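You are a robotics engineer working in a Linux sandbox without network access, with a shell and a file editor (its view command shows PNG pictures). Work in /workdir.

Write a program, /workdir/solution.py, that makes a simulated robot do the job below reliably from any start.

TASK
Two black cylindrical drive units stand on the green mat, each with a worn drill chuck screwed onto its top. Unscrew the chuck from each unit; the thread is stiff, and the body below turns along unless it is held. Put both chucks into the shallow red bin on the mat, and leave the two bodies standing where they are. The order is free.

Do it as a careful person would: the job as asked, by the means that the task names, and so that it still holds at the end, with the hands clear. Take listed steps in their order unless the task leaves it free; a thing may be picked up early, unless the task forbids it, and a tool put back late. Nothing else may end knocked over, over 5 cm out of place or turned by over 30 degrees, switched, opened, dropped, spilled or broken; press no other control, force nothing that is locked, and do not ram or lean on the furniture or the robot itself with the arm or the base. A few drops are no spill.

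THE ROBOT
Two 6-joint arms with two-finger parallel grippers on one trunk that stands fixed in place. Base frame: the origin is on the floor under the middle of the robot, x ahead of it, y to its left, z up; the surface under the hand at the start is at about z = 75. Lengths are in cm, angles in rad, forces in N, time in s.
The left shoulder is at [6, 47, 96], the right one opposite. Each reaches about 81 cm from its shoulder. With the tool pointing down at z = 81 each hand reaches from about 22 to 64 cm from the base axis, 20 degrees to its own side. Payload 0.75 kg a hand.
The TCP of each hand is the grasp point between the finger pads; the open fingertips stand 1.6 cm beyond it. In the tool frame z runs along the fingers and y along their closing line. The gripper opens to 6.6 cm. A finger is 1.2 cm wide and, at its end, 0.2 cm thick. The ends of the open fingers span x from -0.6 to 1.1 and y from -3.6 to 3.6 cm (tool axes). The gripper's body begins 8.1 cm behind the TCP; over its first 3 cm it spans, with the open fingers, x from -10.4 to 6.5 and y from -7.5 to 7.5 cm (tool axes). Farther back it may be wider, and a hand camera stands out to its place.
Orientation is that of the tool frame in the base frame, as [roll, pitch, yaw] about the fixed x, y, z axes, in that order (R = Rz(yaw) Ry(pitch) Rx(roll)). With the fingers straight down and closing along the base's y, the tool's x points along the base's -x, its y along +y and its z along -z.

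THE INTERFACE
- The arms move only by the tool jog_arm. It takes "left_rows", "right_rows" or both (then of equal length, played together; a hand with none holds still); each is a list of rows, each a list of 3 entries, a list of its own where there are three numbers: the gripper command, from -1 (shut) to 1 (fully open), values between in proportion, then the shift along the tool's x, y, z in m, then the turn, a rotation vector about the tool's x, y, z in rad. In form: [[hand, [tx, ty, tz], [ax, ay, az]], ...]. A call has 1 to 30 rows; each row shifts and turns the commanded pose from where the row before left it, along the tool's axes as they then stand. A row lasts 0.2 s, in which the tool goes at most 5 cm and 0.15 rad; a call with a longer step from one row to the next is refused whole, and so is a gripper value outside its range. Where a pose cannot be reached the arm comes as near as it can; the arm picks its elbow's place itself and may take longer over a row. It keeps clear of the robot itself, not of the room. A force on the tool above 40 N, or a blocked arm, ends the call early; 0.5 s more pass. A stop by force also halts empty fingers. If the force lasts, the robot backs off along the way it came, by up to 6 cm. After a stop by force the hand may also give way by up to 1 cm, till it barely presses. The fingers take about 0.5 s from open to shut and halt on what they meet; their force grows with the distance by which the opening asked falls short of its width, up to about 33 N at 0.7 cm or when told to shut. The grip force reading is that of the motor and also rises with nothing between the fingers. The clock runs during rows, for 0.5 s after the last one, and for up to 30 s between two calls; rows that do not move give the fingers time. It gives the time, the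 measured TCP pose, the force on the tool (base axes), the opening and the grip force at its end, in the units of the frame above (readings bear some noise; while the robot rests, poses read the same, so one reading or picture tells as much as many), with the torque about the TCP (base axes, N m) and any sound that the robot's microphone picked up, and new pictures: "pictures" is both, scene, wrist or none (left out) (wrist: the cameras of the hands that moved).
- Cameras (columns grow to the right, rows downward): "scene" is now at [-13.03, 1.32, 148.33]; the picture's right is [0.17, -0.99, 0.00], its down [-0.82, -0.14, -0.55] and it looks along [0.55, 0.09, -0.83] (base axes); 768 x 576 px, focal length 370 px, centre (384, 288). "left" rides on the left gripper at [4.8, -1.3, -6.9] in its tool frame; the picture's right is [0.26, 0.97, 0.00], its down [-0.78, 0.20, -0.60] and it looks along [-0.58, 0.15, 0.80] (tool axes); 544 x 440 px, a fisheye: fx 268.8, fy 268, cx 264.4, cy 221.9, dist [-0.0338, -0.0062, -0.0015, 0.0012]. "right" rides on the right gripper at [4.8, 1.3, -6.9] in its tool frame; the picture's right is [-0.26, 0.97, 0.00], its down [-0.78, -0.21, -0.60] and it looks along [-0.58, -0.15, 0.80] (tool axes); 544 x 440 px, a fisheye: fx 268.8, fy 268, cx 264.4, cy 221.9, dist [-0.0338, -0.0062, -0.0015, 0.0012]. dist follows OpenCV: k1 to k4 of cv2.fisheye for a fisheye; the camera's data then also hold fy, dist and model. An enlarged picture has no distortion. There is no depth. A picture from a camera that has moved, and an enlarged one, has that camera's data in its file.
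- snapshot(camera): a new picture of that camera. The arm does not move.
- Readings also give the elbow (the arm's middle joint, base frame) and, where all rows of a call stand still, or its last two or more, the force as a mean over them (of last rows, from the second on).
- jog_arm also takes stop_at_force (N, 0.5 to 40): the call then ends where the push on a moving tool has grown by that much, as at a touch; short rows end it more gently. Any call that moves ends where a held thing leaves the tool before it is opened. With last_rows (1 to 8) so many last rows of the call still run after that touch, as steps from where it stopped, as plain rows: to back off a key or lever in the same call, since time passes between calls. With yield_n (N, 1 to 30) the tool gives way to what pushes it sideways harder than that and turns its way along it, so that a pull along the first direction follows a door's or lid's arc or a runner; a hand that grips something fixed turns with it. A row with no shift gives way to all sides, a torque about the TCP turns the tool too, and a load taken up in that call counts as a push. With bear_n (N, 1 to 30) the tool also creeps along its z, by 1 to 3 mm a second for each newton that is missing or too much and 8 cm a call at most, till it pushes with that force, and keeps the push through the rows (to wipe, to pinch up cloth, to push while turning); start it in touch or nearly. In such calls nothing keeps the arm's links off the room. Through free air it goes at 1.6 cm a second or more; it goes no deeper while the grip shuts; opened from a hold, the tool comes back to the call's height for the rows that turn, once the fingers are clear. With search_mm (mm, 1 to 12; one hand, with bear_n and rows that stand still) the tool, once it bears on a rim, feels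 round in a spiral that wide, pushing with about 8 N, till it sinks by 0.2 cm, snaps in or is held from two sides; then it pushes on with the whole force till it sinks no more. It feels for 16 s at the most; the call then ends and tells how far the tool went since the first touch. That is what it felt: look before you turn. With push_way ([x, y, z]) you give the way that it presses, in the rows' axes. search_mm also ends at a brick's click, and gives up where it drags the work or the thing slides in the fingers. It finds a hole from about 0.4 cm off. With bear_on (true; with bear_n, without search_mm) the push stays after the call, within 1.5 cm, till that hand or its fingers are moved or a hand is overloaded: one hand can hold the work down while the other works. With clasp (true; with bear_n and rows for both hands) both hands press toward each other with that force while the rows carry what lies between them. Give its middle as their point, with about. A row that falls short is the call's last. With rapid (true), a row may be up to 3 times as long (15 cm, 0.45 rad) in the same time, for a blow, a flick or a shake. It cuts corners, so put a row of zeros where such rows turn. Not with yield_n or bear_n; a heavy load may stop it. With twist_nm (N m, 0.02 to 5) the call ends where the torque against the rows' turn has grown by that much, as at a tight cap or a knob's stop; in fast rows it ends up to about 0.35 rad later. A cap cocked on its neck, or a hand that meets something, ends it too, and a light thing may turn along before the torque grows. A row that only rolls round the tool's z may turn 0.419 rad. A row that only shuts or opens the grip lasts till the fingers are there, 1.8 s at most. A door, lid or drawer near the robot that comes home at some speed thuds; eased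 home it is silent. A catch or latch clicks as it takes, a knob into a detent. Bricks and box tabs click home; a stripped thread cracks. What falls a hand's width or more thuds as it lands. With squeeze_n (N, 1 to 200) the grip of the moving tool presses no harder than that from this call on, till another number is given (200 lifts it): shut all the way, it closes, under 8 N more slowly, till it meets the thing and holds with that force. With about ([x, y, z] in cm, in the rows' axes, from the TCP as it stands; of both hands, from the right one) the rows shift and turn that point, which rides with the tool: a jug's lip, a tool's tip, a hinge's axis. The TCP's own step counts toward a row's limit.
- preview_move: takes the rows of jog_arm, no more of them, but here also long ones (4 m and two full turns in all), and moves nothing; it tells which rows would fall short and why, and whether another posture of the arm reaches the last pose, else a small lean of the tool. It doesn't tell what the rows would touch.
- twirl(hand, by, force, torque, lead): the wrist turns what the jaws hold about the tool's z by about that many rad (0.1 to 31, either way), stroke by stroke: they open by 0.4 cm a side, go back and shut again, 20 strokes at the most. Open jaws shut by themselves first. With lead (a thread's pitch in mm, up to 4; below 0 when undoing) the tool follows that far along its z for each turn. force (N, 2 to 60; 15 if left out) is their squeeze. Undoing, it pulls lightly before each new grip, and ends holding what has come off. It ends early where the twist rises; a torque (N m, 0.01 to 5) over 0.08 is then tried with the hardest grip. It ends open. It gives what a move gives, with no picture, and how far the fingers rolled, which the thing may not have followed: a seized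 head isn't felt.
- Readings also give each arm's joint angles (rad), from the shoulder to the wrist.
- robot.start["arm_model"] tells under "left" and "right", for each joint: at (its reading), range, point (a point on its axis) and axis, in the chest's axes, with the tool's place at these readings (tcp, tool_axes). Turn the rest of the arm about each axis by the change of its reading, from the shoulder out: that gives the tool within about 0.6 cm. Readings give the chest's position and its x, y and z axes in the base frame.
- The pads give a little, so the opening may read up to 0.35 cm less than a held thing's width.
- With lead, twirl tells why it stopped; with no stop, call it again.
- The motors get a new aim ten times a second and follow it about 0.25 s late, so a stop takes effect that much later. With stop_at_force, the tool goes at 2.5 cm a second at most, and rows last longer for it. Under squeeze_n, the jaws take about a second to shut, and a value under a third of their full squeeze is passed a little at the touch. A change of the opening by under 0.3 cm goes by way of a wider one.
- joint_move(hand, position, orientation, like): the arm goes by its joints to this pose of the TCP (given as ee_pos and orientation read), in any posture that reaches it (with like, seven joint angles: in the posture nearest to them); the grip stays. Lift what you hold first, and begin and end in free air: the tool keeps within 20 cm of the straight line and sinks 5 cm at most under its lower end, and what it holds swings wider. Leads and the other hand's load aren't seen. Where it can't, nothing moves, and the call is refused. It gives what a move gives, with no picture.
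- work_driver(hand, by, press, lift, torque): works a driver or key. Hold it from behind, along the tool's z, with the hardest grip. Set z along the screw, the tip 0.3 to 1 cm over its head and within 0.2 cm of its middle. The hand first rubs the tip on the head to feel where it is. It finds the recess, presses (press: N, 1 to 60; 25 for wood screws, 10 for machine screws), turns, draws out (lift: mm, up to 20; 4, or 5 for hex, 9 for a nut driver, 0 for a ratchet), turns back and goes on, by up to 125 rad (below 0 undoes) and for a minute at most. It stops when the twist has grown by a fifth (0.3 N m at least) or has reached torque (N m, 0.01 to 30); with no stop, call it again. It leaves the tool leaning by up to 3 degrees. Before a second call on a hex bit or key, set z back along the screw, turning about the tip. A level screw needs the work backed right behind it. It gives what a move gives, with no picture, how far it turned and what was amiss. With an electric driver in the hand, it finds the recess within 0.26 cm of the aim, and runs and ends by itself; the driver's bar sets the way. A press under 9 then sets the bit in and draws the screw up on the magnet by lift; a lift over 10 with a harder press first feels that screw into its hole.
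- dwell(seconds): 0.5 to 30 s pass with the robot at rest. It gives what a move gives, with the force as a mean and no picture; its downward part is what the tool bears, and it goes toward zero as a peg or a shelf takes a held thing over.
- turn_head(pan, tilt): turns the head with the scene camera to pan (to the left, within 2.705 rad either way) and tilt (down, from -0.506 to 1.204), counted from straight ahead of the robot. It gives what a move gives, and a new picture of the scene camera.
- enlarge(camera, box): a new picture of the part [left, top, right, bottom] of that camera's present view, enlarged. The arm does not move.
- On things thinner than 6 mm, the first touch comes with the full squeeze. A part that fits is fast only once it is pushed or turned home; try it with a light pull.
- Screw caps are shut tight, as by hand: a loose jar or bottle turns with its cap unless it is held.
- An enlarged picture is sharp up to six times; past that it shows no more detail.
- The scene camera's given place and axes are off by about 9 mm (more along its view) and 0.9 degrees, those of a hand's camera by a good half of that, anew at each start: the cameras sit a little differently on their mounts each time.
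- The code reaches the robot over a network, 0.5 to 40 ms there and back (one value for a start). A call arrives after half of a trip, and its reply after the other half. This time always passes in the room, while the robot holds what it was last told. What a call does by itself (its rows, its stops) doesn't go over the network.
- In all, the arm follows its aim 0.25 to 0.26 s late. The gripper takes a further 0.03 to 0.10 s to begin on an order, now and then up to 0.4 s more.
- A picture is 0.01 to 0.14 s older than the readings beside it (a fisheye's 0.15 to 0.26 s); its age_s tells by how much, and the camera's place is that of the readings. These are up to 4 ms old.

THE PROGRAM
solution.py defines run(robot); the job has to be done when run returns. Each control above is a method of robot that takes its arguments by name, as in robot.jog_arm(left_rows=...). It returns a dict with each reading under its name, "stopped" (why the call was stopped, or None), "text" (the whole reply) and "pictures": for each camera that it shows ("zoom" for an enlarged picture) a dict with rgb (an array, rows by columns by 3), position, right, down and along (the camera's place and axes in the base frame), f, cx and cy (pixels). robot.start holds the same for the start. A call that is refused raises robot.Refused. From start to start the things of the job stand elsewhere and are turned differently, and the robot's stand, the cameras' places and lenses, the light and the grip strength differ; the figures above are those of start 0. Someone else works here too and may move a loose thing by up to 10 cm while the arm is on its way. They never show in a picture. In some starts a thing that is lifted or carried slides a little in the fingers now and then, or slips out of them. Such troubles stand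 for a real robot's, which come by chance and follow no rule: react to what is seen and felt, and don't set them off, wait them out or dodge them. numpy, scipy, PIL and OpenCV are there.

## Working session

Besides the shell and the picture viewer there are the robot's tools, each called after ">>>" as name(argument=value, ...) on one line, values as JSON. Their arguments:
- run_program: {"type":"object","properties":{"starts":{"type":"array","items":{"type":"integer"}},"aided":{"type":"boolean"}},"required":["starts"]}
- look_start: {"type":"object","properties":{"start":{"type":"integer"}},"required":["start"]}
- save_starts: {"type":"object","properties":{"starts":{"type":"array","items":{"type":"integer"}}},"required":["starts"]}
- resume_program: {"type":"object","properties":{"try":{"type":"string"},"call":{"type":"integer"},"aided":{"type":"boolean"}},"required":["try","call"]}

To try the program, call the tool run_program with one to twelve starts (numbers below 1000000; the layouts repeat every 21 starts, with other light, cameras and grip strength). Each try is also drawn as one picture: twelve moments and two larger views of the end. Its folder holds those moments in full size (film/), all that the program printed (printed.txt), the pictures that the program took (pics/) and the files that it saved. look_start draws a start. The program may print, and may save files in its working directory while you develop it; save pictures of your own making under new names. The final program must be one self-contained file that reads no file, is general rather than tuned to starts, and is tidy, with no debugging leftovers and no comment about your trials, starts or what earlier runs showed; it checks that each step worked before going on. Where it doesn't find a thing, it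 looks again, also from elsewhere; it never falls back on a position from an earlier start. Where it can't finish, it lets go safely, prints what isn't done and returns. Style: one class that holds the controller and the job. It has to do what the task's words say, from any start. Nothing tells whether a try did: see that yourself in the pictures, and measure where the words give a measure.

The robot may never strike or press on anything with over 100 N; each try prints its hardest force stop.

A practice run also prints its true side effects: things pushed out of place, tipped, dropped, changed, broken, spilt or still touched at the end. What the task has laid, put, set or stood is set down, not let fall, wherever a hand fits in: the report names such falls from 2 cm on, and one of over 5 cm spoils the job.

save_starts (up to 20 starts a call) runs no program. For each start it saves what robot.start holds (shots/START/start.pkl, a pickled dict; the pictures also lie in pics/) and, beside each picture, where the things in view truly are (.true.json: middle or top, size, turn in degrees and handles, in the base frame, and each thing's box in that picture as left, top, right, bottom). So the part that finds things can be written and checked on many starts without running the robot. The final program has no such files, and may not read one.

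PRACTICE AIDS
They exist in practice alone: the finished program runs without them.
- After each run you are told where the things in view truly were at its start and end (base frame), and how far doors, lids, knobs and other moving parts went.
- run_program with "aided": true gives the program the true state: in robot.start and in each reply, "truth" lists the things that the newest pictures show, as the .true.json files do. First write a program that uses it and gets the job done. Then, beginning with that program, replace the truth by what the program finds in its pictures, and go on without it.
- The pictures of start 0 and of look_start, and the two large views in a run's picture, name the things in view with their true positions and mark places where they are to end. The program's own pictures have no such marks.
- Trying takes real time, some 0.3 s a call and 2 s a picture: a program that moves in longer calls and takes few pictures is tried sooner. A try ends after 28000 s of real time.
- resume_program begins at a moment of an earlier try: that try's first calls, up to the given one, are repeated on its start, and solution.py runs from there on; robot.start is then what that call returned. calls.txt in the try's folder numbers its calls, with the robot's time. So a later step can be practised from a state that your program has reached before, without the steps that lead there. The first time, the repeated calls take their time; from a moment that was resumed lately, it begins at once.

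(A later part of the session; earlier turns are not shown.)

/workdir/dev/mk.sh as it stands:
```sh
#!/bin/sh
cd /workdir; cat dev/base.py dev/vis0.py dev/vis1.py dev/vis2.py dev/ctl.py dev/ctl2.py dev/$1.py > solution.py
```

>>> run_program(starts=[3,5,6,7,12,13,14,15,17,18,19,20], aided=true)

```text
start 3: the program ran to its end; ended at 1061 s after 528 calls; force stops 0; side effects: none; picture: runs/022_start3/film.png
truly, at the start (base frame, cm): drive unit middle [55.5, 18.0, 78.6], turned -153.0 degrees; keyless chuck middle [55.5, 18.0, 85.5], turned -153.0 degrees; parts bin middle [40.8, 3.3, 77.3], turned -111.0 degrees; drive unit middle [55.5, 5.0, 78.6], turned 105.0 degrees; keyless chuck middle [55.5, 5.0, 85.5], turned 105.0 degrees
truly, at the end (base frame, cm): drive unit middle [56.1, 17.7, 78.6], turned -153.0 degrees; keyless chuck middle [40.2, -1.9, 77.4], turned 167.0 degrees; parts bin middle [40.8, 3.3, 77.3], turned -111.0 degrees; drive unit middle [54.4, 4.1, 78.6], turned 107.0 degrees; keyless chuck middle [41.8, 7.6, 77.4], turned 177.0 degrees
Both chucks are in the bin, and the bodies are in their places.
end 529 t1058 cpu205

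start 5: the program ran to its end; ended at 682 s after 348 calls; force stops 0; side effects: none; picture: runs/022_start5/film.png
truly, at the start (base frame, cm): drive unit middle [50.8, 1.0, 78.6], turned 44.0 degrees; keyless chuck middle [50.8, 1.0, 85.5], turned 44.0 degrees; parts bin middle [40.1, -23.6, 77.3], turned -53.0 degrees; drive unit middle [69.4, -23.4, 78.6], turned -26.0 degrees; keyless chuck middle [69.4, -23.4, 85.5], turned -26.0 degrees
truly, at the end (base frame, cm): drive unit middle [50.6, 1.2, 78.6], turned 46.0 degrees; keyless chuck middle [37.2, -19.6, 77.5], turned -151.0 degrees; parts bin middle [40.2, -23.6, 77.3], turned -53.0 degrees; drive unit middle [69.8, -23.2, 78.6], turned -28.0 degrees; keyless chuck middle [42.5, -27.3, 77.4], turned -165.0 degrees
Both chucks are in the bin, and the bodies are in their places.
end 349 t679 cpu121

start 6: the program ran to its end; ended at 1336 s after 487 calls; force stops 0; side effects: none; picture: runs/022_start6/film.png
truly, at the start (base frame, cm): drive unit middle [58.7, 1.0, 78.6], turned 13.0 degrees; keyless chuck middle [58.7, 1.0, 85.5], turned 13.0 degrees; parts bin middle [36.8, -5.5, 77.2], turned -180.0 degrees; drive unit middle [52.0, 9.8, 78.6], turned 155.0 degrees; keyless chuck middle [52.0, 9.8, 85.5], turned 155.0 degrees
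truly, at the end (base frame, cm): drive unit middle [58.8, 0.4, 78.6], turned 12.0 degrees; keyless chuck middle [34.1, -1.8, 78.4], turned 99.0 degrees; parts bin middle [36.7, -5.5, 77.2], turned -180.0 degrees; drive unit middle [52.1, 9.5, 78.6], turned 157.0 degrees; keyless chuck middle [29.5, -4.9, 77.3], turned -149.0 degrees
TROUBLE 350 the bin is not where it was
TROUBLE 385 a fallen chuck is out of reach
TROUBLE 394 a fallen chuck is out of reach
TROUBLE 403 a fallen chuck is out of reach
TROUBLE 412 a fallen chuck is out of reach
TROUBLE 464 a fallen chuck is out of reach
Both chucks are in the bin, and the bodies are in their places.
end 488 t1287 cpu673

start 7: the program ran to its end; ended at 867 s after 460 calls; force stops 0; side effects: none; picture: runs/022_start7/film.png
truly, at the start (base frame, cm): drive unit middle [41.0, 17.3, 78.6], turned 152.0 degrees; keyless chuck middle [41.0, 17.3, 85.5], turned 152.0 degrees; parts bin middle [40.8, -4.8, 77.2], turned -143.0 degrees; drive unit middle [57.8, -1.1, 78.6], turned -40.0 degrees; keyless chuck middle [57.8, -1.1, 85.5], turned -40.0 degrees
truly, at the end (base frame, cm): drive unit middle [41.5, 17.4, 78.6], turned 151.0 degrees; keyless chuck middle [43.0, -0.6, 77.4], turned -146.0 degrees; parts bin middle [40.8, -4.8, 77.2], turned -143.0 degrees; drive unit middle [58.0, -1.2, 78.6], turned -39.0 degrees; keyless chuck middle [37.3, -7.3, 77.4], turned -33.0 degrees
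TROUBLE 13 a pose is out of reach
Both chucks are in the bin, and the bodies are in their places.
end 461 t863 cpu137

start 12: the program ran to its end; ended at 909 s after 440 calls; force stops 0; side effects: none; picture: runs/022_start12/film.png
truly, at the start (base frame, cm): drive unit middle [66.8, 22.0, 78.6], turned 116.0 degrees; keyless chuck middle [66.8, 22.0, 85.5], turned 116.0 degrees; parts bin middle [38.5, 10.2, 77.3], turned 127.0 degrees; drive unit middle [58.4, -13.1, 78.6], turned -142.0 degrees; keyless chuck middle [58.4, -13.1, 85.5], turned -142.0 degrees
truly, at the end (base frame, cm): drive unit middle [67.2, 22.4, 78.6], turned 112.0 degrees; keyless chuck middle [37.2, 11.7, 77.5], turned 163.0 degrees; parts bin middle [38.6, 10.2, 77.3], turned 127.0 degrees; drive unit middle [58.6, -12.6, 78.6], turned -150.0 degrees; keyless chuck middle [43.3, 5.3, 78.4], turned -59.0 degrees
TROUBLE 406 the right hand has lost sight of its part
Both chucks are in the bin, and the bodies are in their places.
end 441 t907 cpu200

start 13: the program ran to its end; ended at 2260 s after 746 calls; force stops 0; side effects: none; picture: runs/022_start13/film.png
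truly, at the start (base frame, cm): drive unit middle [56.6, -5.5, 78.6], turned -114.0 degrees; keyless chuck middle [56.6, -5.5, 85.5], turned -114.0 degrees; parts bin middle [37.9, -15.0, 77.3], turned -64.0 degrees; drive unit middle [58.7, -27.7, 78.6], turned 80.0 degrees; keyless chuck middle [58.7, -27.7, 85.5], turned 80.0 degrees
truly, at the end (base frame, cm): drive unit middle [61.1, -4.6, 78.6], turned -110.0 degrees; keyless chuck middle [37.7, -11.4, 77.5], turned 37.0 degrees; parts bin middle [37.9, -15.0, 77.3], turned -64.0 degrees; drive unit middle [51.8, -3.9, 78.6], turned 80.0 degrees; keyless chuck middle [51.8, -3.9, 85.5], turned 80.0 degrees
TROUBLE 245 the bin and the two units are not all to be seen
TROUBLE 270 the bin and the two units are not all to be seen
TROUBLE 295 the bin and the two units are not all to be seen
TROUBLE 320 the bin and the two units are not all to be seen
TROUBLE 345 the bin and the two units are not all to be seen
TROUBLE 370 the bin and the two units are not all to be seen
TROUBLE 395 the bin and the two units are not all to be seen
TROUBLE 420 the bin and the two units are not all to be seen
TROUBLE 445 the bin and the two units are not all to be seen
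TROUBLE 470 the bin and the two units are not all to be seen
TROUBLE 495 the bin and the two units are not all to be seen
TROUBLE 520 the bin and the two units are not all to be seen
TROUBLE 545 the bin and the two units are not all to be seen
TROUBLE 570 the bin and the two units are not all to be seen
TROUBLE 595 the bin and the two units are not all to be seen
TROUBLE 620 the bin and the two units are not all to be seen
TROUBLE 645 the bin and the two units are not all to be seen
TROUBLE 670 the bin and the two units are not all to be seen
TROUBLE 695 the bin and the two units are not all to be seen
TROUBLE 720 the bin and the two units are not all to be seen
TROUBLE 745 the bin and the two units are not all to be seen
Not done: a chuck is still on its unit; a body is out of its place; a body is out of its place.
end 747 t2231 cpu1842

start 14: the program ran to its end; ended at 1328 s after 528 calls; force stops 0; side effects: none; picture: runs/022_start14/film.png
truly, at the start (base frame, cm): drive unit middle [59.1, 8.9, 78.6], turned 154.0 degrees; keyless chuck middle [59.1, 8.9, 85.5], turned 154.0 degrees; parts bin middle [38.1, -0.9, 77.3], turned -87.0 degrees; drive unit middle [61.5, -19.9, 78.6], turned -151.0 degrees; keyless chuck middle [61.5, -19.9, 85.5], turned -151.0 degrees
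truly, at the end (base frame, cm): drive unit middle [59.8, 9.2, 78.6], turned 159.0 degrees; keyless chuck middle [37.3, 5.7, 78.6], turned -65.0 degrees; parts bin middle [38.1, -0.9, 77.3], turned -87.0 degrees; drive unit middle [62.1, -20.4, 78.6], turned -156.0 degrees; keyless chuck middle [37.7, -1.3, 77.4], turned 8.0 degrees
TROUBLE 26 the left hand does not find its part
TROUBLE 53 the left hand does not find its part
Both chucks are in the bin, and the bodies are in their places.
end 529 t1325 cpu511

start 15: the program ran to its end; ended at 643 s after 324 calls; force stops 0; side effects: none; picture: runs/022_start15/film.png
truly, at the start (base frame, cm): drive unit middle [51.2, 11.2, 78.6], turned -22.0 degrees; keyless chuck middle [51.2, 11.2, 85.5], turned -22.0 degrees; parts bin middle [37.9, -10.8, 77.2], turned -98.0 degrees; drive unit middle [53.9, -6.8, 78.6], turned 46.0 degrees; keyless chuck middle [53.9, -6.8, 85.5], turned 46.0 degrees
truly, at the end (base frame, cm): drive unit middle [51.9, 11.2, 78.6], turned -22.0 degrees; keyless chuck middle [39.9, -4.5, 77.4], turned 147.0 degrees; parts bin middle [37.9, -10.7, 77.2], turned -97.0 degrees; drive unit middle [53.8, -7.1, 78.6], turned 46.0 degrees; keyless chuck middle [35.9, -11.7, 78.4], turned 174.0 degrees
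Both chucks are in the bin, and the bodies are in their places.
end 325 t640 cpu120

start 17: the program ran to its end; ended at 760 s after 402 calls; force stops 0; side effects: none; picture: runs/022_start17/film.png
truly, at the start (base frame, cm): drive unit middle [61.0, 27.8, 78.6], turned 25.0 degrees; keyless chuck middle [61.0, 27.8, 85.5], turned 25.0 degrees; parts bin middle [38.2, 24.6, 77.3], turned 122.0 degrees; drive unit middle [56.9, 0.9, 78.6], turned 4.0 degrees; keyless chuck middle [56.9, 0.9, 85.5], turned 4.0 degrees
truly, at the end (base frame, cm): drive unit middle [62.0, 27.9, 78.6], turned 26.0 degrees; keyless chuck middle [35.7, 28.6, 77.5], turned -153.0 degrees; parts bin middle [38.2, 24.7, 77.3], turned 122.0 degrees; drive unit middle [56.9, 0.4, 78.6], turned 1.0 degrees; keyless chuck middle [40.9, 21.3, 77.4], turned -15.0 degrees
Both chucks are in the bin, and the bodies are in their places.
end 403 t756 cpu122

start 18: the program ran to its end; ended at 881 s after 458 calls; force stops 0; side effects: none; picture: runs/022_start18/film.png
truly, at the start (base frame, cm): drive unit middle [60.3, 8.9, 78.6], turned -147.0 degrees; keyless chuck middle [60.3, 8.9, 85.5], turned -147.0 degrees; parts bin middle [37.4, -1.0, 77.3], turned 56.0 degrees; drive unit middle [54.5, -24.8, 78.6], turned -176.0 degrees; keyless chuck middle [54.5, -24.8, 85.5], turned -176.0 degrees
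truly, at the end (base frame, cm): drive unit middle [60.9, 8.2, 78.6], turned -146.0 degrees; keyless chuck middle [33.4, -5.4, 77.4], turned -44.0 degrees; parts bin middle [37.4, -1.0, 77.3], turned 56.0 degrees; drive unit middle [54.6, -24.5, 78.6], turned -176.0 degrees; keyless chuck middle [39.6, 1.9, 77.4], turned 115.0 degrees
Both chucks are in the bin, and the bodies are in their places.
end 459 t878 cpu152

start 19: the program ran to its end; ended at 783 s after 398 calls; force stops 0; side effects: none; picture: runs/022_start19/film.png
truly, at the start (base frame, cm): drive unit middle [62.0, 9.9, 78.6], turned -141.0 degrees; keyless chuck middle [62.0, 9.9, 85.5], turned -141.0 degrees; parts bin middle [37.2, -15.9, 77.3], turned -87.0 degrees; drive unit middle [59.5, -4.4, 78.6], turned -100.0 degrees; keyless chuck middle [59.5, -4.4, 85.5], turned -100.0 degrees
truly, at the end (base frame, cm): drive unit middle [62.5, 9.7, 78.6], turned -143.0 degrees; keyless chuck middle [36.5, -9.7, 77.4], turned 3.0 degrees; parts bin middle [37.2, -15.8, 77.3], turned -87.0 degrees; drive unit middle [59.7, -4.1, 78.6], turned -99.0 degrees; keyless chuck middle [37.7, -20.6, 77.4], turned 7.0 degrees
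Both chucks are in the bin, and the bodies are in their places.
end 399 t780 cpu151

start 20: the program ran to its end; ended at 754 s after 374 calls; force stops 0; side effects: none; picture: runs/022_start20/film.png
truly, at the start (base frame, cm): drive unit middle [56.8, 18.0, 78.6], turned 60.0 degrees; keyless chuck middle [56.8, 18.0, 85.5], turned 60.0 degrees; parts bin middle [41.7, 17.4, 77.2], turned -105.0 degrees; drive unit middle [50.3, -1.1, 78.6], turned 135.0 degrees; keyless chuck middle [50.3, -1.1, 85.5], turned 135.0 degrees
truly, at the end (base frame, cm): drive unit middle [56.7, 18.0, 78.6], turned 62.0 degrees; keyless chuck middle [40.7, 11.4, 77.4], turned 167.0 degrees; parts bin middle [41.7, 17.4, 77.2], turned -105.0 degrees; drive unit middle [50.5, -0.6, 78.6], turned 137.0 degrees; keyless chuck middle [42.1, 21.2, 77.4], turned -46.0 degrees
Both chucks are in the bin, and the bodies are in their places.
end 375 t750 cpu158
```

```bash
cd /workdir; f(){ grep -v glide runs/022_start$1/log.txt | sed -E 's/p \[[^]]*\] [-0-9]+\/[0-9]+//; s/array//g' | cut -c1-165; }; f 13 | grep -E "SURVEY|SLIDE|UNSCREW" | head; f 13 | sed -n '/^TROUBLE 245/q;p' | tail -32 | head -16; echo; f 14 | sed -n '/^TROUBLE 53/q;p' | head -60; ls runs/022_start13/p22[0-9]*
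```

```text
SURVEY 6 bin [ 37.09 -15.74] 115 contents 0 ('U', ([56.62, -6.3 ]), ([56.62, -6.3 ])) ('U', ([ 58.64, -29.15]), ([ 58.64, -29.15]))
SLIDE 6 [56.62 -6.3 ] [52. -3.]
SURVEY 29 bin [ 37.03 -15.78] 115 contents 0 ('U', ([52.34, -2.54]), ([56.62, -6.3 ])) ('U', ([ 58.64, -29.15]), ([ 58.64, -29.15]))
UNSCREW 29
SURVEY 170 bin [ 37.14 -15.81] 115 contents 133 ('B', ([52.65, -1.69]), ([56.62, -6.3 ])) ('U', ([ 58.64, -29.15]), ([ 58.64, -29.15]))
SLIDE 170 [52.65 -1.69] [61. -6.]
SURVEY 198 bin [ 37.18 -15.8 ] 115 contents 132 ('B', ([61.11, -5.35]), ([56.62, -6.3 ])) ('U', ([ 58.64, -29.15]), ([ 58.64, -29.15]))
SLIDE 198 [ 58.64 -29.15] [52. -6.]
   fit 226 U foot [59.86 -9.68 75.  ] moved [-1.39 -4.38 -0.  ] tilt [-0.  0.] score -0.03
   fit 226 B foot [61.13 -5.34 75.  ] moved [-0.12 -0.04  0.  ] tilt [-0. -0.] score 0.17
   fit 227 U foot [33.28 -5.32 75.  ] moved [-4.03  0.52 -0.  ] tilt [-0.  0.] score 0.06
   fit 227 B foot [37.14 -5.81 75.  ] moved [-0.16  0.03 -0.  ] tilt [0. 0.] score 0.13
   fit 228 U foot [ 62.81 -20.76  75.  ] moved [ 1.66 -0.99  0.  ] tilt [ 0. -0.] score 0.02
   fit 228 B foot [ 61.81 -20.47  75.  ] moved [ 0.66 -0.71  0.  ] tilt [ 0. -0.] score 0.03
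   fit 229 U foot [62.99 -9.87 75.  ] moved [ 1.32 -4.77  0.  ] tilt [-0.  0.] score -0.04
   fit 229 B foot [61.1  -5.35 75.  ] moved [-0.57 -0.24  0.  ] tilt [-0. -0.] score 0.15
   fit 232 U foot [59.08 -9.41 75.01] moved [-2.04 -4.06 -0.  ] tilt [-0.  0.] score 0.01
   fit 232 B foot [61.83 -6.   75.01] moved [ 0.72 -0.65  0.  ] tilt [-0. -0.] score 0.22
   fit 233 U foot [52.43 -5.3  75.01] moved [0.69 0.26 0.  ] tilt [ 0. -0.] score 0.32
   fit 233 B foot [52.3  -5.3  75.01] moved [0.56 0.26 0.  ] tilt [-0. -0.] score 0.22
   fit 234 U foot [59.05 -9.46 75.  ] moved [-2.88 -3.5  -0.  ] tilt [-0.  0.] score 0.01
   fit 234 B foot [61.85 -6.   75.  ] moved [-0.08 -0.05  0.  ] tilt [-0. -0.] score 0.19
   fit 235 U foot [37.48 -6.34 75.  ] moved [-0.4   0.02 -0.  ] tilt [0. 0.] score 0.03
   fit 235 B foot [37.59 -6.36 75.  ] moved [-0.29  0.01 -0.  ] tilt [-0.  0.] score 0.14

   fit 5 U foot [ 62.43 -19.29  75.  ] moved [-0.03 -0.05 -0.  ] tilt [-0.  0.] score 0.33
   fit 5 B foot [ 62.16 -19.23  75.  ] moved [-0.3   0.01 -0.  ] tilt [-0.  0.] score 0.34
   fit 6 U foot [60.03  9.34 75.  ] moved [-0.02 -0.04 -0.  ] tilt [-0.  0.] score 0.39
   fit 6 B foot [59.74  9.29 75.  ] moved [-0.31 -0.09 -0.  ] tilt [-0. -0.] score 0.28
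   fit 16 C foot [53.8  18.84 76.46] moved [2.69 0.18 0.  ] tilt [ 11.9 -55.9] score 0.19
   fit 17 C foot [18.56 10.4  72.39] moved [-1.7   0.81 -0.  ] tilt [50.7  0.1] score 0.19
   fit 23 C foot [18.71  9.65 72.33] moved [-1.98 -0.32 -0.  ] tilt [50.5  0.2] score 0.21
   fit 23 C foot [18.71  9.57 72.32] moved [-1.98 -0.34 -0.  ] tilt [50.5  0.5] score 0.16
   truth 23 d [59.1, 8.9, 78.6] 154/0 k [59.1, 8.9, 85.5] 154/0  d [61.5, -19.9, 78.6] -151/0 k [61.5, -19.9, 85.5] -151/0
SURVEY 23 bin [39.11 -0.28] 93 contents 0 ('B', ([ 62.16, -19.23]), ([ 62.16, -19.23])) ('U', ([60.03,  9.34]), ([60.03,  9.34]))
FETCH 23 [27.62  9.68 75.  ] [ 1. -0.  0.]
REACH 23 left heading 0 pitch 40
   fit 26 C foot [11.14  7.07 75.13] moved [-7.01 -2.87  1.55] tilt [53.7 -1.5] score 0.18
   fit 26 C foot [-24.03  35.71  78.65] moved [0. 0. 0.] tilt [57.3  0. ] score 0.00
TROUBLE 26 the left hand does not find its part
   truth 27 d [59.1, 8.9, 78.6] 154/0 k [59.1, 8.9, 85.5] 154/0  d [61.5, -19.9, 78.6] -151/0 k [61.5, -19.9, 85.5] -151/0
A step failed: the left hand does not find its part
   fit 32 U foot [ 62.42 -19.28  75.  ] moved [ 0.25 -0.04 -0.  ] tilt [-0.  0.] score 0.30
   fit 32 B foot [ 62.15 -19.23  75.  ] moved [-0.01  0.01 -0.  ] tilt [-0.  0.] score 0.31
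   fit 33 U foot [60.06  9.35 75.  ] moved [ 0.03  0.01 -0.  ] tilt [-0.  0.] score 0.38
   fit 33 B foot [60.14  9.35 75.  ] moved [ 0.11  0.01 -0.  ] tilt [-0. -0.] score 0.25
   fit 44 C foot [21.59  6.31 72.79] moved [ 1.48 -2.4  -0.  ] tilt [51.6  5.1] score 0.17
   fit 49 C foot [57.52 -1.63 77.83] moved [2.05 0.67 0.  ] tilt [-10.6  56.2] score 0.15
   fit 49 C foot [57.36 -1.64 77.84] moved [2.04 0.69 0.  ] tilt [-9.8 56.3] score 0.16
   fit 50 C foot [18.7   9.65 72.35] moved [-1.98  0.07 -0.  ] tilt [50.6  0.1] score 0.21
   truth 50 d [59.1, 8.9, 78.6] 154/0 k [59.1, 8.9, 85.5] 154/0  d [61.5, -19.9, 78.6] -151/0 k [61.5, -19.9, 85.5] -151/0
SURVEY 50 bin [39.12 -0.36] 93 contents 0 ('B', ([ 62.15, -19.23]), ([ 62.16, -19.23])) ('U', ([60.06,  9.35]), ([60.03,  9.34]))
FETCH 50 [27.62  9.67 75.  ] [ 1. -0.  0.]
REACH 50 left heading 10 pitch 55
   fit 53 C foot [11.36  5.54 75.19] moved [-6.76 -4.07  1.53] tilt [53.9  0.4] score 0.17
   fit 53 C foot [-23.78  34.5   78.63] moved [0. 0. 0.] tilt [57.3  0. ] score 0.00
runs/022_start13/p222_scene.png
runs/022_start13/p223_zoom.png
runs/022_start13/p224_zoom.png
runs/022_start13/p225_zoom.png
runs/022_start13/p226_zoom.png
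runs/022_start13/p227_zoom.png
runs/022_start13/p228_zoom.png
runs/022_start13/p229_zoom.png
```

```bash
cd /workdir; ls; wc -l src/*.py; cat src/mk.sh; cat src/d_ctl.py
```

```text
__pycache__
dev
pics
runs
shots
solution.py
src
start0
  141 src/a_kin.py
  195 src/b_vis.py
  134 src/b_wsurvey.py
  306 src/c_plan.py
  479 src/d_ctl.py
   43 src/x1.py
   46 src/x2.py
    2 src/x3.py
    4 src/y_run.py
  109 src/z_dbg.py
 1459 total
#!/bin/sh
cd /workdir/src
if [ "$1" = final ]; then cat [a-h]_*.py y_run.py > ../solution.py; else cat [a-h]_*.py z_dbg.py $1.py > ../solution.py; fi
python3 -m py_compile ../solution.py


# ---------------------------------------------------------------- the robot and its job

PARK = {hand: np.array([.1 * side, -.7, 2.05, 0, 1.5, 0]) for hand, side in SIDE.items()}
VIEWS = [(0., .8), (.3, .9), (-.3, .9)]         # pan and tilt of the head
SEEN = .2                                       # least score of a part that is really there
HOLDING = 3.2, 5.                               # opening of jaws that hold a part
CHUCK_AREA = 16.                                # of the bin that one chuck hides
PATIENCE = 10                                   # steps that may fail before the rest of the work is given up


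class Job:
    def __init__(self, robot):
        self.robot, self.state = robot, robot.start
        self.command = {hand: self.pose(hand) for hand in SIDE}
        self.opening = {hand: 1. for hand in SIDE}
        self.load = {hand: 0. for hand in SIDE}
        self.trail = {hand: [] for hand in SIDE}                # the poses by which a hand came from free air
        self.offset = {hand: np.zeros(3) for hand in SIDE}      # from where the head sees a thing to where a hand finds it
        self.offsets = {hand: [] for hand in SIDE}
        self.scene = dict(shoulder=dict(SHOULDER), failed=[], leeway=0.)
        self.mount, self.parts, self.failures = {}, [], 0
        self.view = self.loose = self.carrier = None

    # ------------------------------------------------------------ readings

    def call(self, name, **arguments):
        reply = getattr(self.robot, name)(**arguments)
        if 'left_ee_pos' in reply:
            self.state = reply
        return reply

    def pose(self, hand):
        return np.array(self.state[hand + '_ee_pos']), Rotation.from_euler('xyz', self.state[hand + '_orientation']).as_matrix()

    def joints(self, hand):
        return np.delete(self.state[hand + '_joint angles'], 2) * JOINT_SIGN[hand]

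    def width(self, hand):
        return self.state[hand + '_grip_width']

    def holds(self, hand):
        return self.opening[hand] < 0 and HOLDING[0] < self.width(hand) < HOLDING[1]

    @staticmethod
    def check(condition, trouble):
        if not condition:
            raise RuntimeError(trouble)

    # ------------------------------------------------------------ moving

    def play(self, hand, poses):
        """Command these poses, one a row or slower.  Tells whether the arm went through unstopped."""
        poses = [self.command[hand], *through([self.command[hand], *poses], 4.8, .145)]
        rows = [[self.opening[hand], (R.T @ (P - p) / 100).tolist(), turn_vector(R.T @ Q).tolist()]
                for (p, R), (P, Q) in zip(poses, poses[1:])]
        for first in range(0, len(rows), 30):
            reply = self.call('jog_arm', **{hand + '_rows': rows[first:first + 30]})
            if reply['stopped'] or 'now the measured' in reply['text']:
                self.command[hand] = self.pose(hand)
                return False
        self.command[hand] = poses[-1]
        return True

    def glide(self, hand, path, load=None):
        """Follow joint angles, each joint led by its friction and by a load (N), and end with the joints at ease."""
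        q = self.joints(hand)
        load = self.load[hand] if load is None else load
        at_wrist = jacobian(hand, q, 1)
        lead = -at_wrist @ (self.state[hand + '_ft_force'] + load * UP) / STIFFNESS
        commanded = joint_path(hand, [self.command[hand]], q)
        ease = (0 if commanded is None else commanded[0] - q) - lead
        ease += (jacobian(hand, q, 2) - at_wrist) @ UP * (load - self.load[hand]) / STIFFNESS
        self.load[hand] = load
        back, on = (np.array([FRICTION_BACK, FRICTION_ON]) + np.outer([-.03, .2], [0, 1, 0, 0, 0, 0]) * load) / STIFFNESS
        poses = []
        for goal in path:
            d, q = 10 * (goal - q), goal
            lead = np.where(d > 0, np.maximum(lead, np.minimum(on, lead + d)), np.minimum(lead, np.maximum(back, lead + d)))
            poses.append(forward(hand, q + ease + lead))
        return self.play(hand, poses + poses[-1:] * 2 + [forward(hand, q + ease)])

    def follow(self, hand, *stations, step=2., load=None):
        """Go through these poses in straight lines."""
        path = joint_path(hand, through([self.pose(hand), *stations], step), self.joints(hand))
        self.check(path is not None and (np.abs(path - path.clip(JOINT_MIN, JOINT_MAX)) < .03).all(), 'a pose is out of reach')
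        return self.glide(hand, path, load)

    def goto(self, hand, *stations, within=.3, **options):
        """Like follow, and then correct till the hand is at the last pose."""
        for _ in range(4):
            done = self.follow(hand, *stations, **options)
            p, R = self.pose(hand)
            misses = [max(norm(P - p), 12 * norm(turn_vector(R.T @ Q))) for P, Q in stations]
            if misses[-1] < within:
                return
            stations = stations[-1 if done else np.argmin(misses):]
        self.check(misses[-1] < within + 1, f'the {hand} hand does not get to its pose')

    def pose_wrist(self, hand, wrist):
        """Park the arm, drawn in and out of the head's view, with these angles of the wrist's joints."""
        q = np.r_[PARK[hand][:3], wrist]
        p, R = forward(hand, q)
        for _ in range(3):
            reply = self.call('joint_move', hand=hand, position=p.tolist(), like=np.insert(q * JOINT_SIGN[hand], 2, 0).tolist(),
                              orientation=Rotation.from_matrix(R).as_euler('xyz').tolist())
            self.command[hand] = self.pose(hand) if reply['stopped'] else (p, R)
            if not reply['stopped']:
                return
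        raise RuntimeError(f'the {hand} arm is stopped on its way')

    def swing_arm(self, hand, q):
        """Take the arm between its parking place and the air over the mat."""
        for _ in range(3):
            if self.glide(hand, np.linspace(self.joints(hand), q, 22)[1:]):
                return
        raise RuntimeError(f'the {hand} arm is stopped on its way')

    def grip(self, hand, opening):
        self.opening[hand] = opening
        self.play(hand, [self.command[hand]])

    def advance(self, hand, *stations, **options):
        """Go on, and note the way back."""
        self.trail[hand] += [self.pose(hand), *stations[:-1]]
        self.goto(hand, *stations, **options)

    def withdraw(self, hand):
        """Let go of all but a loose chuck, leave the way the hand came, and park it out of the head's view."""
        if self.carrier == hand and not self.holds(hand):
            self.carrier = None
        if self.carrier != hand and self.opening[hand] < 0:
            self.glide(hand, [self.joints(hand)], 0.)
            self.grip(hand, 1.)
        way, self.trail[hand] = self.trail[hand][::-1], []
        if way:
            try:
                self.goto(hand, *way, within=2.5, step=2.5)
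            except RuntimeError:
                p, R = self.pose(hand)
                self.play(hand, through([(p, R), (p - 5 * R[:, 2], R), (overhead(self.scene, p - 9 * R[:, 2]), R)]))
        if self.parts and np.abs(self.joints(hand) - PARK[hand])[:3].max() > .15:
            self.swing_arm(hand, np.r_[PARK[hand][:3], self.joints(hand)[3:]])
        if self.carrier != hand and np.abs(self.joints(hand) - PARK[hand]).max() > .15:
            self.pose_wrist(hand, PARK[hand][3:])
        if 0 < self.opening[hand] < 1:
            self.grip(hand, 1.)

    # ------------------------------------------------------------ looking

    def hand_picture(self, hand):
        """A picture with the camera's true place in the hand, and with the fingers marked as hidden."""
        picture, (p, R) = dict(self.call('snapshot', camera=hand)['pictures'][hand]), self.pose(hand)
        if self.mount.get(hand, [0])[-1] < .55 and self.opening[hand] == 1:
            found = fit_mount(picture, R.T @ (picture['position'] - p), camera_axes(picture) @ R, self.width(hand))
            self.mount[hand] = max(found, self.mount.get(hand, found), key=lambda mount: mount[-1])
        place, axes, _ = self.mount[hand]
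        picture['position'] = p + R @ place
        picture['right'], picture['down'], picture['along'] = axes @ R.T
        picture['hidden'] = finger_mask(picture, place, axes, self.width(hand))
        return picture

    def look(self, hand, part, foot, axis, spread):
        """Foot and axis of a part as the hand sees them.  One that the other hand holds can be trusted to be there."""
        *found, score = fit_part(self.hand_picture(hand), part, foot, axis, spread, .025)
        self.check(score > .7 * SEEN or spread < .5, f'the {hand} hand has lost sight of its part')
        return found if score > .7 * SEEN else (foot, axis)

    def close_up(self, point, half):
        """An enlargement of the head's view that shows so many cm round a point."""
        at, size = project(self.view, point), half * self.view['f'] / norm(point - self.view['position']) * np.array([4 / 3, 1])
        limit = np.array(self.view['rgb'].shape[1::-1])
        at = at.clip(size, limit - size)
        return self.call('enlarge', camera='scene', box=np.r_[at - size, at + size].astype(int).tolist())['pictures']['zoom']

    def inspect(self, foot, others):
        """The unit or bare body that stands within a few cm of this place, or None."""
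        near = self.close_up(foot + 6 * UP, 13)
        near['hidden'] = covered(near, self.scene['bin'], [], 0) & redness(near)
        fits = [(*fit_solid(near, shape, foot, UP, (1.5, 1.5, .01), .001), shape) for shape in (UNIT, BODY)]
        at, _, score, shape = max(fits, key=lambda found: found[2])
        if score > 1.2 * SEEN and all(norm(at - other['foot']) > 3.5 for other in others):
            return dict(foot=at, shape=shape)

    def search(self, picture, shape, others):
        """A unit or body anywhere on the mat, other than these, or None."""
        tried = list(others)
        for shape in (shape, shape, BODY, UNIT):
            picture = dict(picture, hidden=covered(picture, self.scene['bin'], tried, 0))
            foot = max((fit_solid(picture, shape, np.array([54., y, MAT]), UP, (11, 10, .01), .001, tries=8000)
                        for y in (-28, 0, 28)), key=lambda found: found[2])[0]
            part = self.inspect(foot, others)
            if part:
                return part
            tried.append(dict(foot=foot, shape=shape))

    def search_chuck(self, picture):
        """A chuck that lies or stands on the mat, or None."""
        for foot in odd_spots(picture, covered(picture, self.scene['bin'], self.parts, .3), self.scene['mat'])[:4]:
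            near = self.close_up(foot, 11)
            near['hidden'] = covered(near, self.scene['bin'], self.parts, 0)
            guesses = [dict(shape=CHUCK, along=along) for along in (UP, *(about_z(a)[0] for a in np.arange(16) * np.pi / 8))]
            fits = [(*fit_part(near, guess, foot, UP, (1.2, 1.2, .01), 0, tries=1500, seeds=16), guess) for guess in guesses]
            at, _, score, chuck = max(fits, key=lambda found: found[2])
            if score > SEEN:
                return dict(chuck, foot=at)

    def overview(self, pan, tilt):
        self.view = self.call('turn_head', pan=pan, tilt=tilt)['pictures']['scene']
        return self.close_up(np.array([50, 0, MAT]), 42)

    def find_things(self, picture):
        """Find the bin, what lies in it and both parts.  Tells whether they are all in the picture."""
        tray, found = find_bin(picture), [None, None]
        if tray is None:
            return False
        self.scene['bin'] = tray
        for i, part in enumerate(self.parts):
            found[i] = self.inspect(part['foot'], list(filter(None, found)))
        for i in range(2):
            found[i] = found[i] or self.search(picture, self.parts[i]['shape'] if self.parts else UNIT, list(filter(None, found)))
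        if not all(found):
            return False
        if not self.parts:
            self.parts = [dict(part, home=part['foot'], touched=False) for part in found]
            self.scene['shelf'] = find_shelf(self.view)
            self.scene['mat'] = open_mat(picture, covered(picture, tray, found, 2), np.array([part['foot'] for part in found]))
        for part, now in zip(self.parts, found):
            if not part['touched'] and not self.astray(part) and norm(now['foot'] - part['foot']) > NEAR:
                part['home'] = now['foot']          # someone else has put it there
            part.update(now, touched=False)
        self.scene['contents'] = bin_contents(picture, tray)
        return True

    def survey(self):
        """Find everything, from as many views as it takes."""
        self.check(any(self.find_things(self.overview(*view)) for view in VIEWS), 'the bin and the two units are not all to be seen')
        self.loose = None
        for view in VIEWS:
            if self.missing() > .15 and not self.loose:
                self.loose = self.search_chuck(self.overview(*view))

    def missing(self):
        """How many of the chucks that are off are neither in the hand nor to be seen in the bin."""
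        off = sum(part['shape'] is BODY for part in self.parts)
        return off - bool(self.carrier) - len(self.scene['contents']) * MAP_STEP ** 2 / CHUCK_AREA

    @staticmethod
    def astray(part):
        return norm(part['foot'] - part['home']) > NEAR

    def others(self, part):
        return [other for other in self.parts if other is not part]

    # ------------------------------------------------------------ handling

    def reach(self, hand, part, heading, grip, onward=()):
        """Bring the open hand round a part, guided by its camera.  Gives foot and axis as this hand finds them."""
        def easiest(options):
            poses = through(shifted([*way, *onward], self.offset[hand]), 3)
            paths = [joint_path(hand, poses, q) for q in options]
            self.check(min(map(strain, paths), default=np.inf) < .15, f'the part is out of the {hand} hand\'s reach')
            return options[np.argmin([max(strain(path), 0) + .01 * np.abs(path[:, 3]).max() for path in paths])]

        def note(foot):
            self.offset[hand] = foot - part['foot']
            self.offsets[hand].append(self.offset[hand])
            self.scene['shoulder'][hand] = SHOULDER[hand] - np.mean(self.offsets[hand], 0)

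        self.scene['failed'].append((hand, heading, part['foot']))
        way, expected = way_in(self.scene, part['foot'], heading, grip), part['foot'] + self.offset[hand]
        q = easiest(postures(hand, *shifted(way, self.offset[hand])[0]))
        self.pose_wrist(hand, q[3:])
        self.swing_arm(hand, q)
        picture = self.hand_picture(hand)
        foot, axis, score = fit_part(picture, part, expected, UP, (2.5, 2.5, 1.5), .05)
        beyond = fit_part(picture, part, foot + part['foot'] - self.others(part)[0]['foot'], axis, .7, .02)
        if beyond[2] > SEEN and norm(beyond[0] - expected) < 7:     # the first was its neighbour
            foot, axis, score = beyond
        self.check(score > SEEN and norm(foot - expected) < 7, f'the {hand} hand does not find its part')
        note(foot)
        easiest([self.joints(hand)])
        for sinking, back, spread in ((shifted(way[1:3], self.offset[hand]), 9, 1.5), ([], 4.5, .6)):
            self.advance(hand, *sinking, grasp_pose(foot, axis, heading, grip, back), within=.5)
            foot, axis = self.look(hand, part, foot, axis, spread)
        note(foot)
        part['touched'] = True
        self.advance(hand, grasp_pose(foot, axis, heading, grip), step=1)
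        return foot, axis

    def close(self, hand):
        self.grip(hand, -1.)
        self.check(self.holds(hand), f'the {hand} hand has no hold')

    def slide(self, part, target):
        """Slide a part over the mat without turning it."""
        cost, *plan = slides(self.scene, part, self.others(part), target[None])[0]
        self.check(np.isfinite(cost), 'there is no way to slide a part')
        hand, grip, heading, route = plan
        self.reach(hand, part, heading, grip, [grasp_pose(at, UP, heading, grip) for at in route])
        self.close(hand)
        p, R = self.pose(hand)
        load = 1.2 if part['shape'] is BODY else 2.5 if grip[1] < 7 else 3.5
        ways = through([(p + at - part['foot'], R) for at in (part['foot'], *route[1:-1], target)], 1)
        for stretch in [ways[k:k + 7] for k in range(0, len(ways), 7)] + [ways[-1:]]:
            start = self.pose(hand)[0]
            self.follow(hand, *[(np.r_[at[:2], start[2] - .1], R) for at, _ in stretch], load=load)
            moved = self.pose(hand)[0] - start
            self.trail[hand] = shifted(self.trail[hand], moved)
            part['foot'] = part['foot'] + moved * [1, 1, 0]
            self.check(self.holds(hand) and norm((start + moved - stretch[-1][0])[:2]) < 2.5, 'a part does not slide along')
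        self.lower(hand, 3.5)
        self.scene['failed'].pop()

    def lower(self, hand, most):
        """Go down till what the hand holds rests on something.  Tells whether it does."""
        p, R = self.pose(hand)
        while (height := self.pose(hand)[0][2]) > p[2] - most:
            self.follow(hand, (np.r_[p[:2], height - 1.1], R), step=.6)
            if height - self.pose(hand)[0][2] < .55:
                return True
        return False

    def unscrew(self, part):
        """One hand holds the body; the other swings the chuck round its axis, stroke by stroke, till it lifts off."""
        def swing(start, end):
            """Drift is how the turner's idea of the unit's place changes with its heading."""
            self.follow(turner, *[grasp_pose(foot + (at - start) * drift, axis, at, TURN_GRIP) for at in np.linspace(start, end, 10)[1:]])
            return foot + (end - start) * drift

        cost, *plan = setups(self.scene, part['foot'][None], self.others(part))[0]
        self.check(np.isfinite(cost), 'the hands do not both get to the unit')
        holder, heading, (wide, narrow) = plan
        turner, (first, last), drift = OTHER[holder], sorted((wide, narrow)), np.zeros(3)
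        self.reach(holder, part, heading, HOLD_GRIP)
        self.close(holder)
        onward = [grasp_pose(part['foot'], UP, at, TURN_GRIP) for at in np.linspace(wide, narrow, 5)]
        foot, axis = self.look(turner, part, *self.reach(turner, part, wide, TURN_GRIP, onward), .4)
        self.trail[turner] += [self.pose(turner), grasp_pose(foot, axis, (3 * wide + narrow) / 4, TURN_GRIP)]
        before = foot + TURN_GRIP[1] * axis
        foot, axis = self.look(turner, part, swing(wide, narrow), axis, .6)
        drift, at, held = (foot + TURN_GRIP[1] * axis - before) / (narrow - wide), narrow, self.pose(holder)[0]
        for stroke in range(int(5 * np.pi / (last - first))):
            if stroke % 3 == 2:
                self.grip(holder, .75)          # lets the unit settle on the mat again
                self.close(holder)
            if at != first:
                foot, axis = self.look(turner, part, swing(at, first), axis, .4)
            self.goto(turner, grasp_pose(foot, axis, first, TURN_GRIP), within=.5)
            self.close(turner)
            foot, at = swing(first, last), last
            self.trail = {hand: shifted(trail, self.pose(holder)[0] - held) for hand, trail in self.trail.items()}
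            held = self.pose(holder)[0]
            self.check(self.holds(holder), 'the body has left the hand')
            if self.lifts_off(turner):
                del self.scene['failed'][-2:]
                self.carrier, part['shape'] = turner, BODY
                return
            self.grip(turner, 1.)
        raise RuntimeError('the chuck does not come off')

    def lifts_off(self, hand):
        """Pull lightly on the chuck, and lift it clear of the spindle if it comes without the body."""
        def apart():
            return self.pose(hand)[0][2] - self.pose(OTHER[hand])[0][2]

        (p, R), before = self.pose(hand), apart()
        for height, least in ((1.4, .2), (2.4, 1.), (3.3, 2.)):
            self.follow(hand, raised(hand, p, R, height), load=2.4, step=.5)
            if apart() - before < least:
                self.follow(hand, (p, R), load=0., step=.5)
                return False
        return True

    def fetch(self, chuck):
        """Take up a chuck from the mat."""
        cost, hand, heading, grip = pickup(self.scene, chuck, self.parts)
        self.check(np.isfinite(cost), 'a fallen chuck is out of reach')
        self.reach(hand, chuck, heading, grip)
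        self.close(hand)
        self.scene['failed'].pop()
        self.carrier, (p, R) = hand, self.pose(hand)
        self.follow(hand, (p + 5 * UP, R), load=2.4, step=1)

    def deliver(self, hand):
        """Set the chuck down at a free place in the bin, or on the mat once the work is given up."""
        other, (p, R), giving_up = OTHER[hand], self.pose(hand), self.failures > PATIENCE + 2
        places = mat_places(self.scene, self.parts) if giving_up else bin_places(self.scene)
        self.trail[hand] = [(overhead(self.scene, p), R), (np.r_[p[:2], MAT + 15.5], R)] if p[2] < MAT + 21 else []
        balls = np.c_[arm_balls(SHOULDER[other], *self.pose(other))[0] - self.offset[other], RADII]
        cost, way = delivery(self.scene, hand, self.joints(hand), self.offset[hand], self.parts, balls, places)
        if cost > 25 and self.trail[other]:
            self.withdraw(other)
            return self.deliver(hand)
        self.check(way, 'there is no way into the bin')
        p, R = way.pop()
        try:
            self.goto(hand, *way, within=.8)
        finally:
            self.trail[hand] = [(overhead(self.scene, self.pose(hand)[0]), self.pose(hand)[1])]
        self.check(self.holds(hand), 'the chuck has slipped out of the hand')
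        p = p if giving_up else p + self.find_bin_below(hand)
        self.advance(hand, (np.r_[p[:2], self.pose(hand)[0][2]], R), (p + 2.5 * UP, R), within=.5)
        rests = self.lower(hand, 6.5) and self.pose(hand)[0][2] < p[2] + 1.2
        self.check(rests and self.holds(hand), 'the chuck does not come to rest in the bin')
        self.glide(hand, [self.joints(hand)], 0.)
        self.grip(hand, RELEASE)
        self.carrier = None

    def find_bin_below(self, hand):
        """How far from its expected place the hand sees the bin."""
        picture, p = from_above(self.hand_picture(hand)), self.pose(hand)[0]
        ball = p + 3.2 * unit(np.random.default_rng(0).normal(size=(100, 3)))
        picture['hidden'] |= silhouette(picture, ball[ball[:, 2] < picture['position'][2] - 1])
        expected = dict(self.scene['bin'], at=self.scene['bin']['at'] + self.offset[hand])
        red = redness(picture) & ~picture['hidden'] & silhouette(picture, bin_corners(expected, 6))
        red = np.argwhere(cv2.morphologyEx(red.astype(np.uint8), cv2.MORPH_OPEN, np.ones((5, 5), np.uint8)))
        self.check(len(red), 'the bin is not where it was')
        tray, mismatch = fit_bin(picture, filled(picture, red[:, ::-1]), expected, 1)
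        shift = tray['at'] - expected['at']
        self.check(mismatch < .35 and norm(shift) < 4.5 and abs(tray['yaw'] - expected['yaw']) < .25, 'the bin is not where it was')
        return shift

    # ------------------------------------------------------------ the job

    def due(self, part):
        """Units come first, while there is patience left; then whatever is out of its place."""
        if self.failures < PATIENCE and any(each['shape'] is UNIT for each in self.parts):
            return part['shape'] is UNIT
        return self.astray(part)

    def busy(self):
        return self.carrier or self.loose and self.failures < PATIENCE or any(map(self.due, self.parts))

    def step(self):
        """Do what is next."""
        self.scene['leeway'] = 0.
        if self.loose and not self.carrier and self.failures < PATIENCE:
            self.fetch(self.loose)
        if not self.carrier:
            for self.scene['leeway'], planner in ((0, errand), (1, errand), (0, handover), (2, errand), (2, handover)):
                cost, part, moves = next_errand(self.scene, self.parts, self.due, planner)
                if np.isfinite(cost):
                    break
            self.check(np.isfinite(cost), 'there is no room to work')
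            if moves:
                return self.slide(*moves[0])
            self.unscrew(part)
        self.deliver(self.carrier)

    def attempt(self, action, *arguments):
        """Tells whether an action went through."""
        try:
            action(*arguments)
        except (RuntimeError, self.robot.Refused) as trouble:
            print('A step failed:', trouble)
            self.failures += 1
            return False
        return True

    def report(self):
        if not self.parts:
            return 'Not done: the bin and the two units were not found.'
        undone = ['a chuck is still on its unit' for part in self.parts if part['shape'] is UNIT]
        undone += ['a body is out of its place' for part in self.parts if self.astray(part)]
        undone += ['a chuck is still in the hand'] * bool(self.carrier)
        undone += ['a chuck is not to be seen in the bin'] * round(self.missing())
        return 'Not done: ' + '; '.join(undone) + '.' if undone else 'Both chucks are in the bin, and the bodies are in their places.'

    def run(self):
        for rounds_left in range(50)[::-1]:
            hands = sorted(SIDE, key=lambda hand: -self.pose(hand)[0][2])
            ready = all([self.attempt(self.withdraw, hand) for hand in hands]) and self.attempt(self.survey)
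            if ready and not self.busy() or self.failures > 2 * PATIENCE or not rounds_left:
                break
            if ready:
                self.attempt(self.step)
        print(self.report())
```

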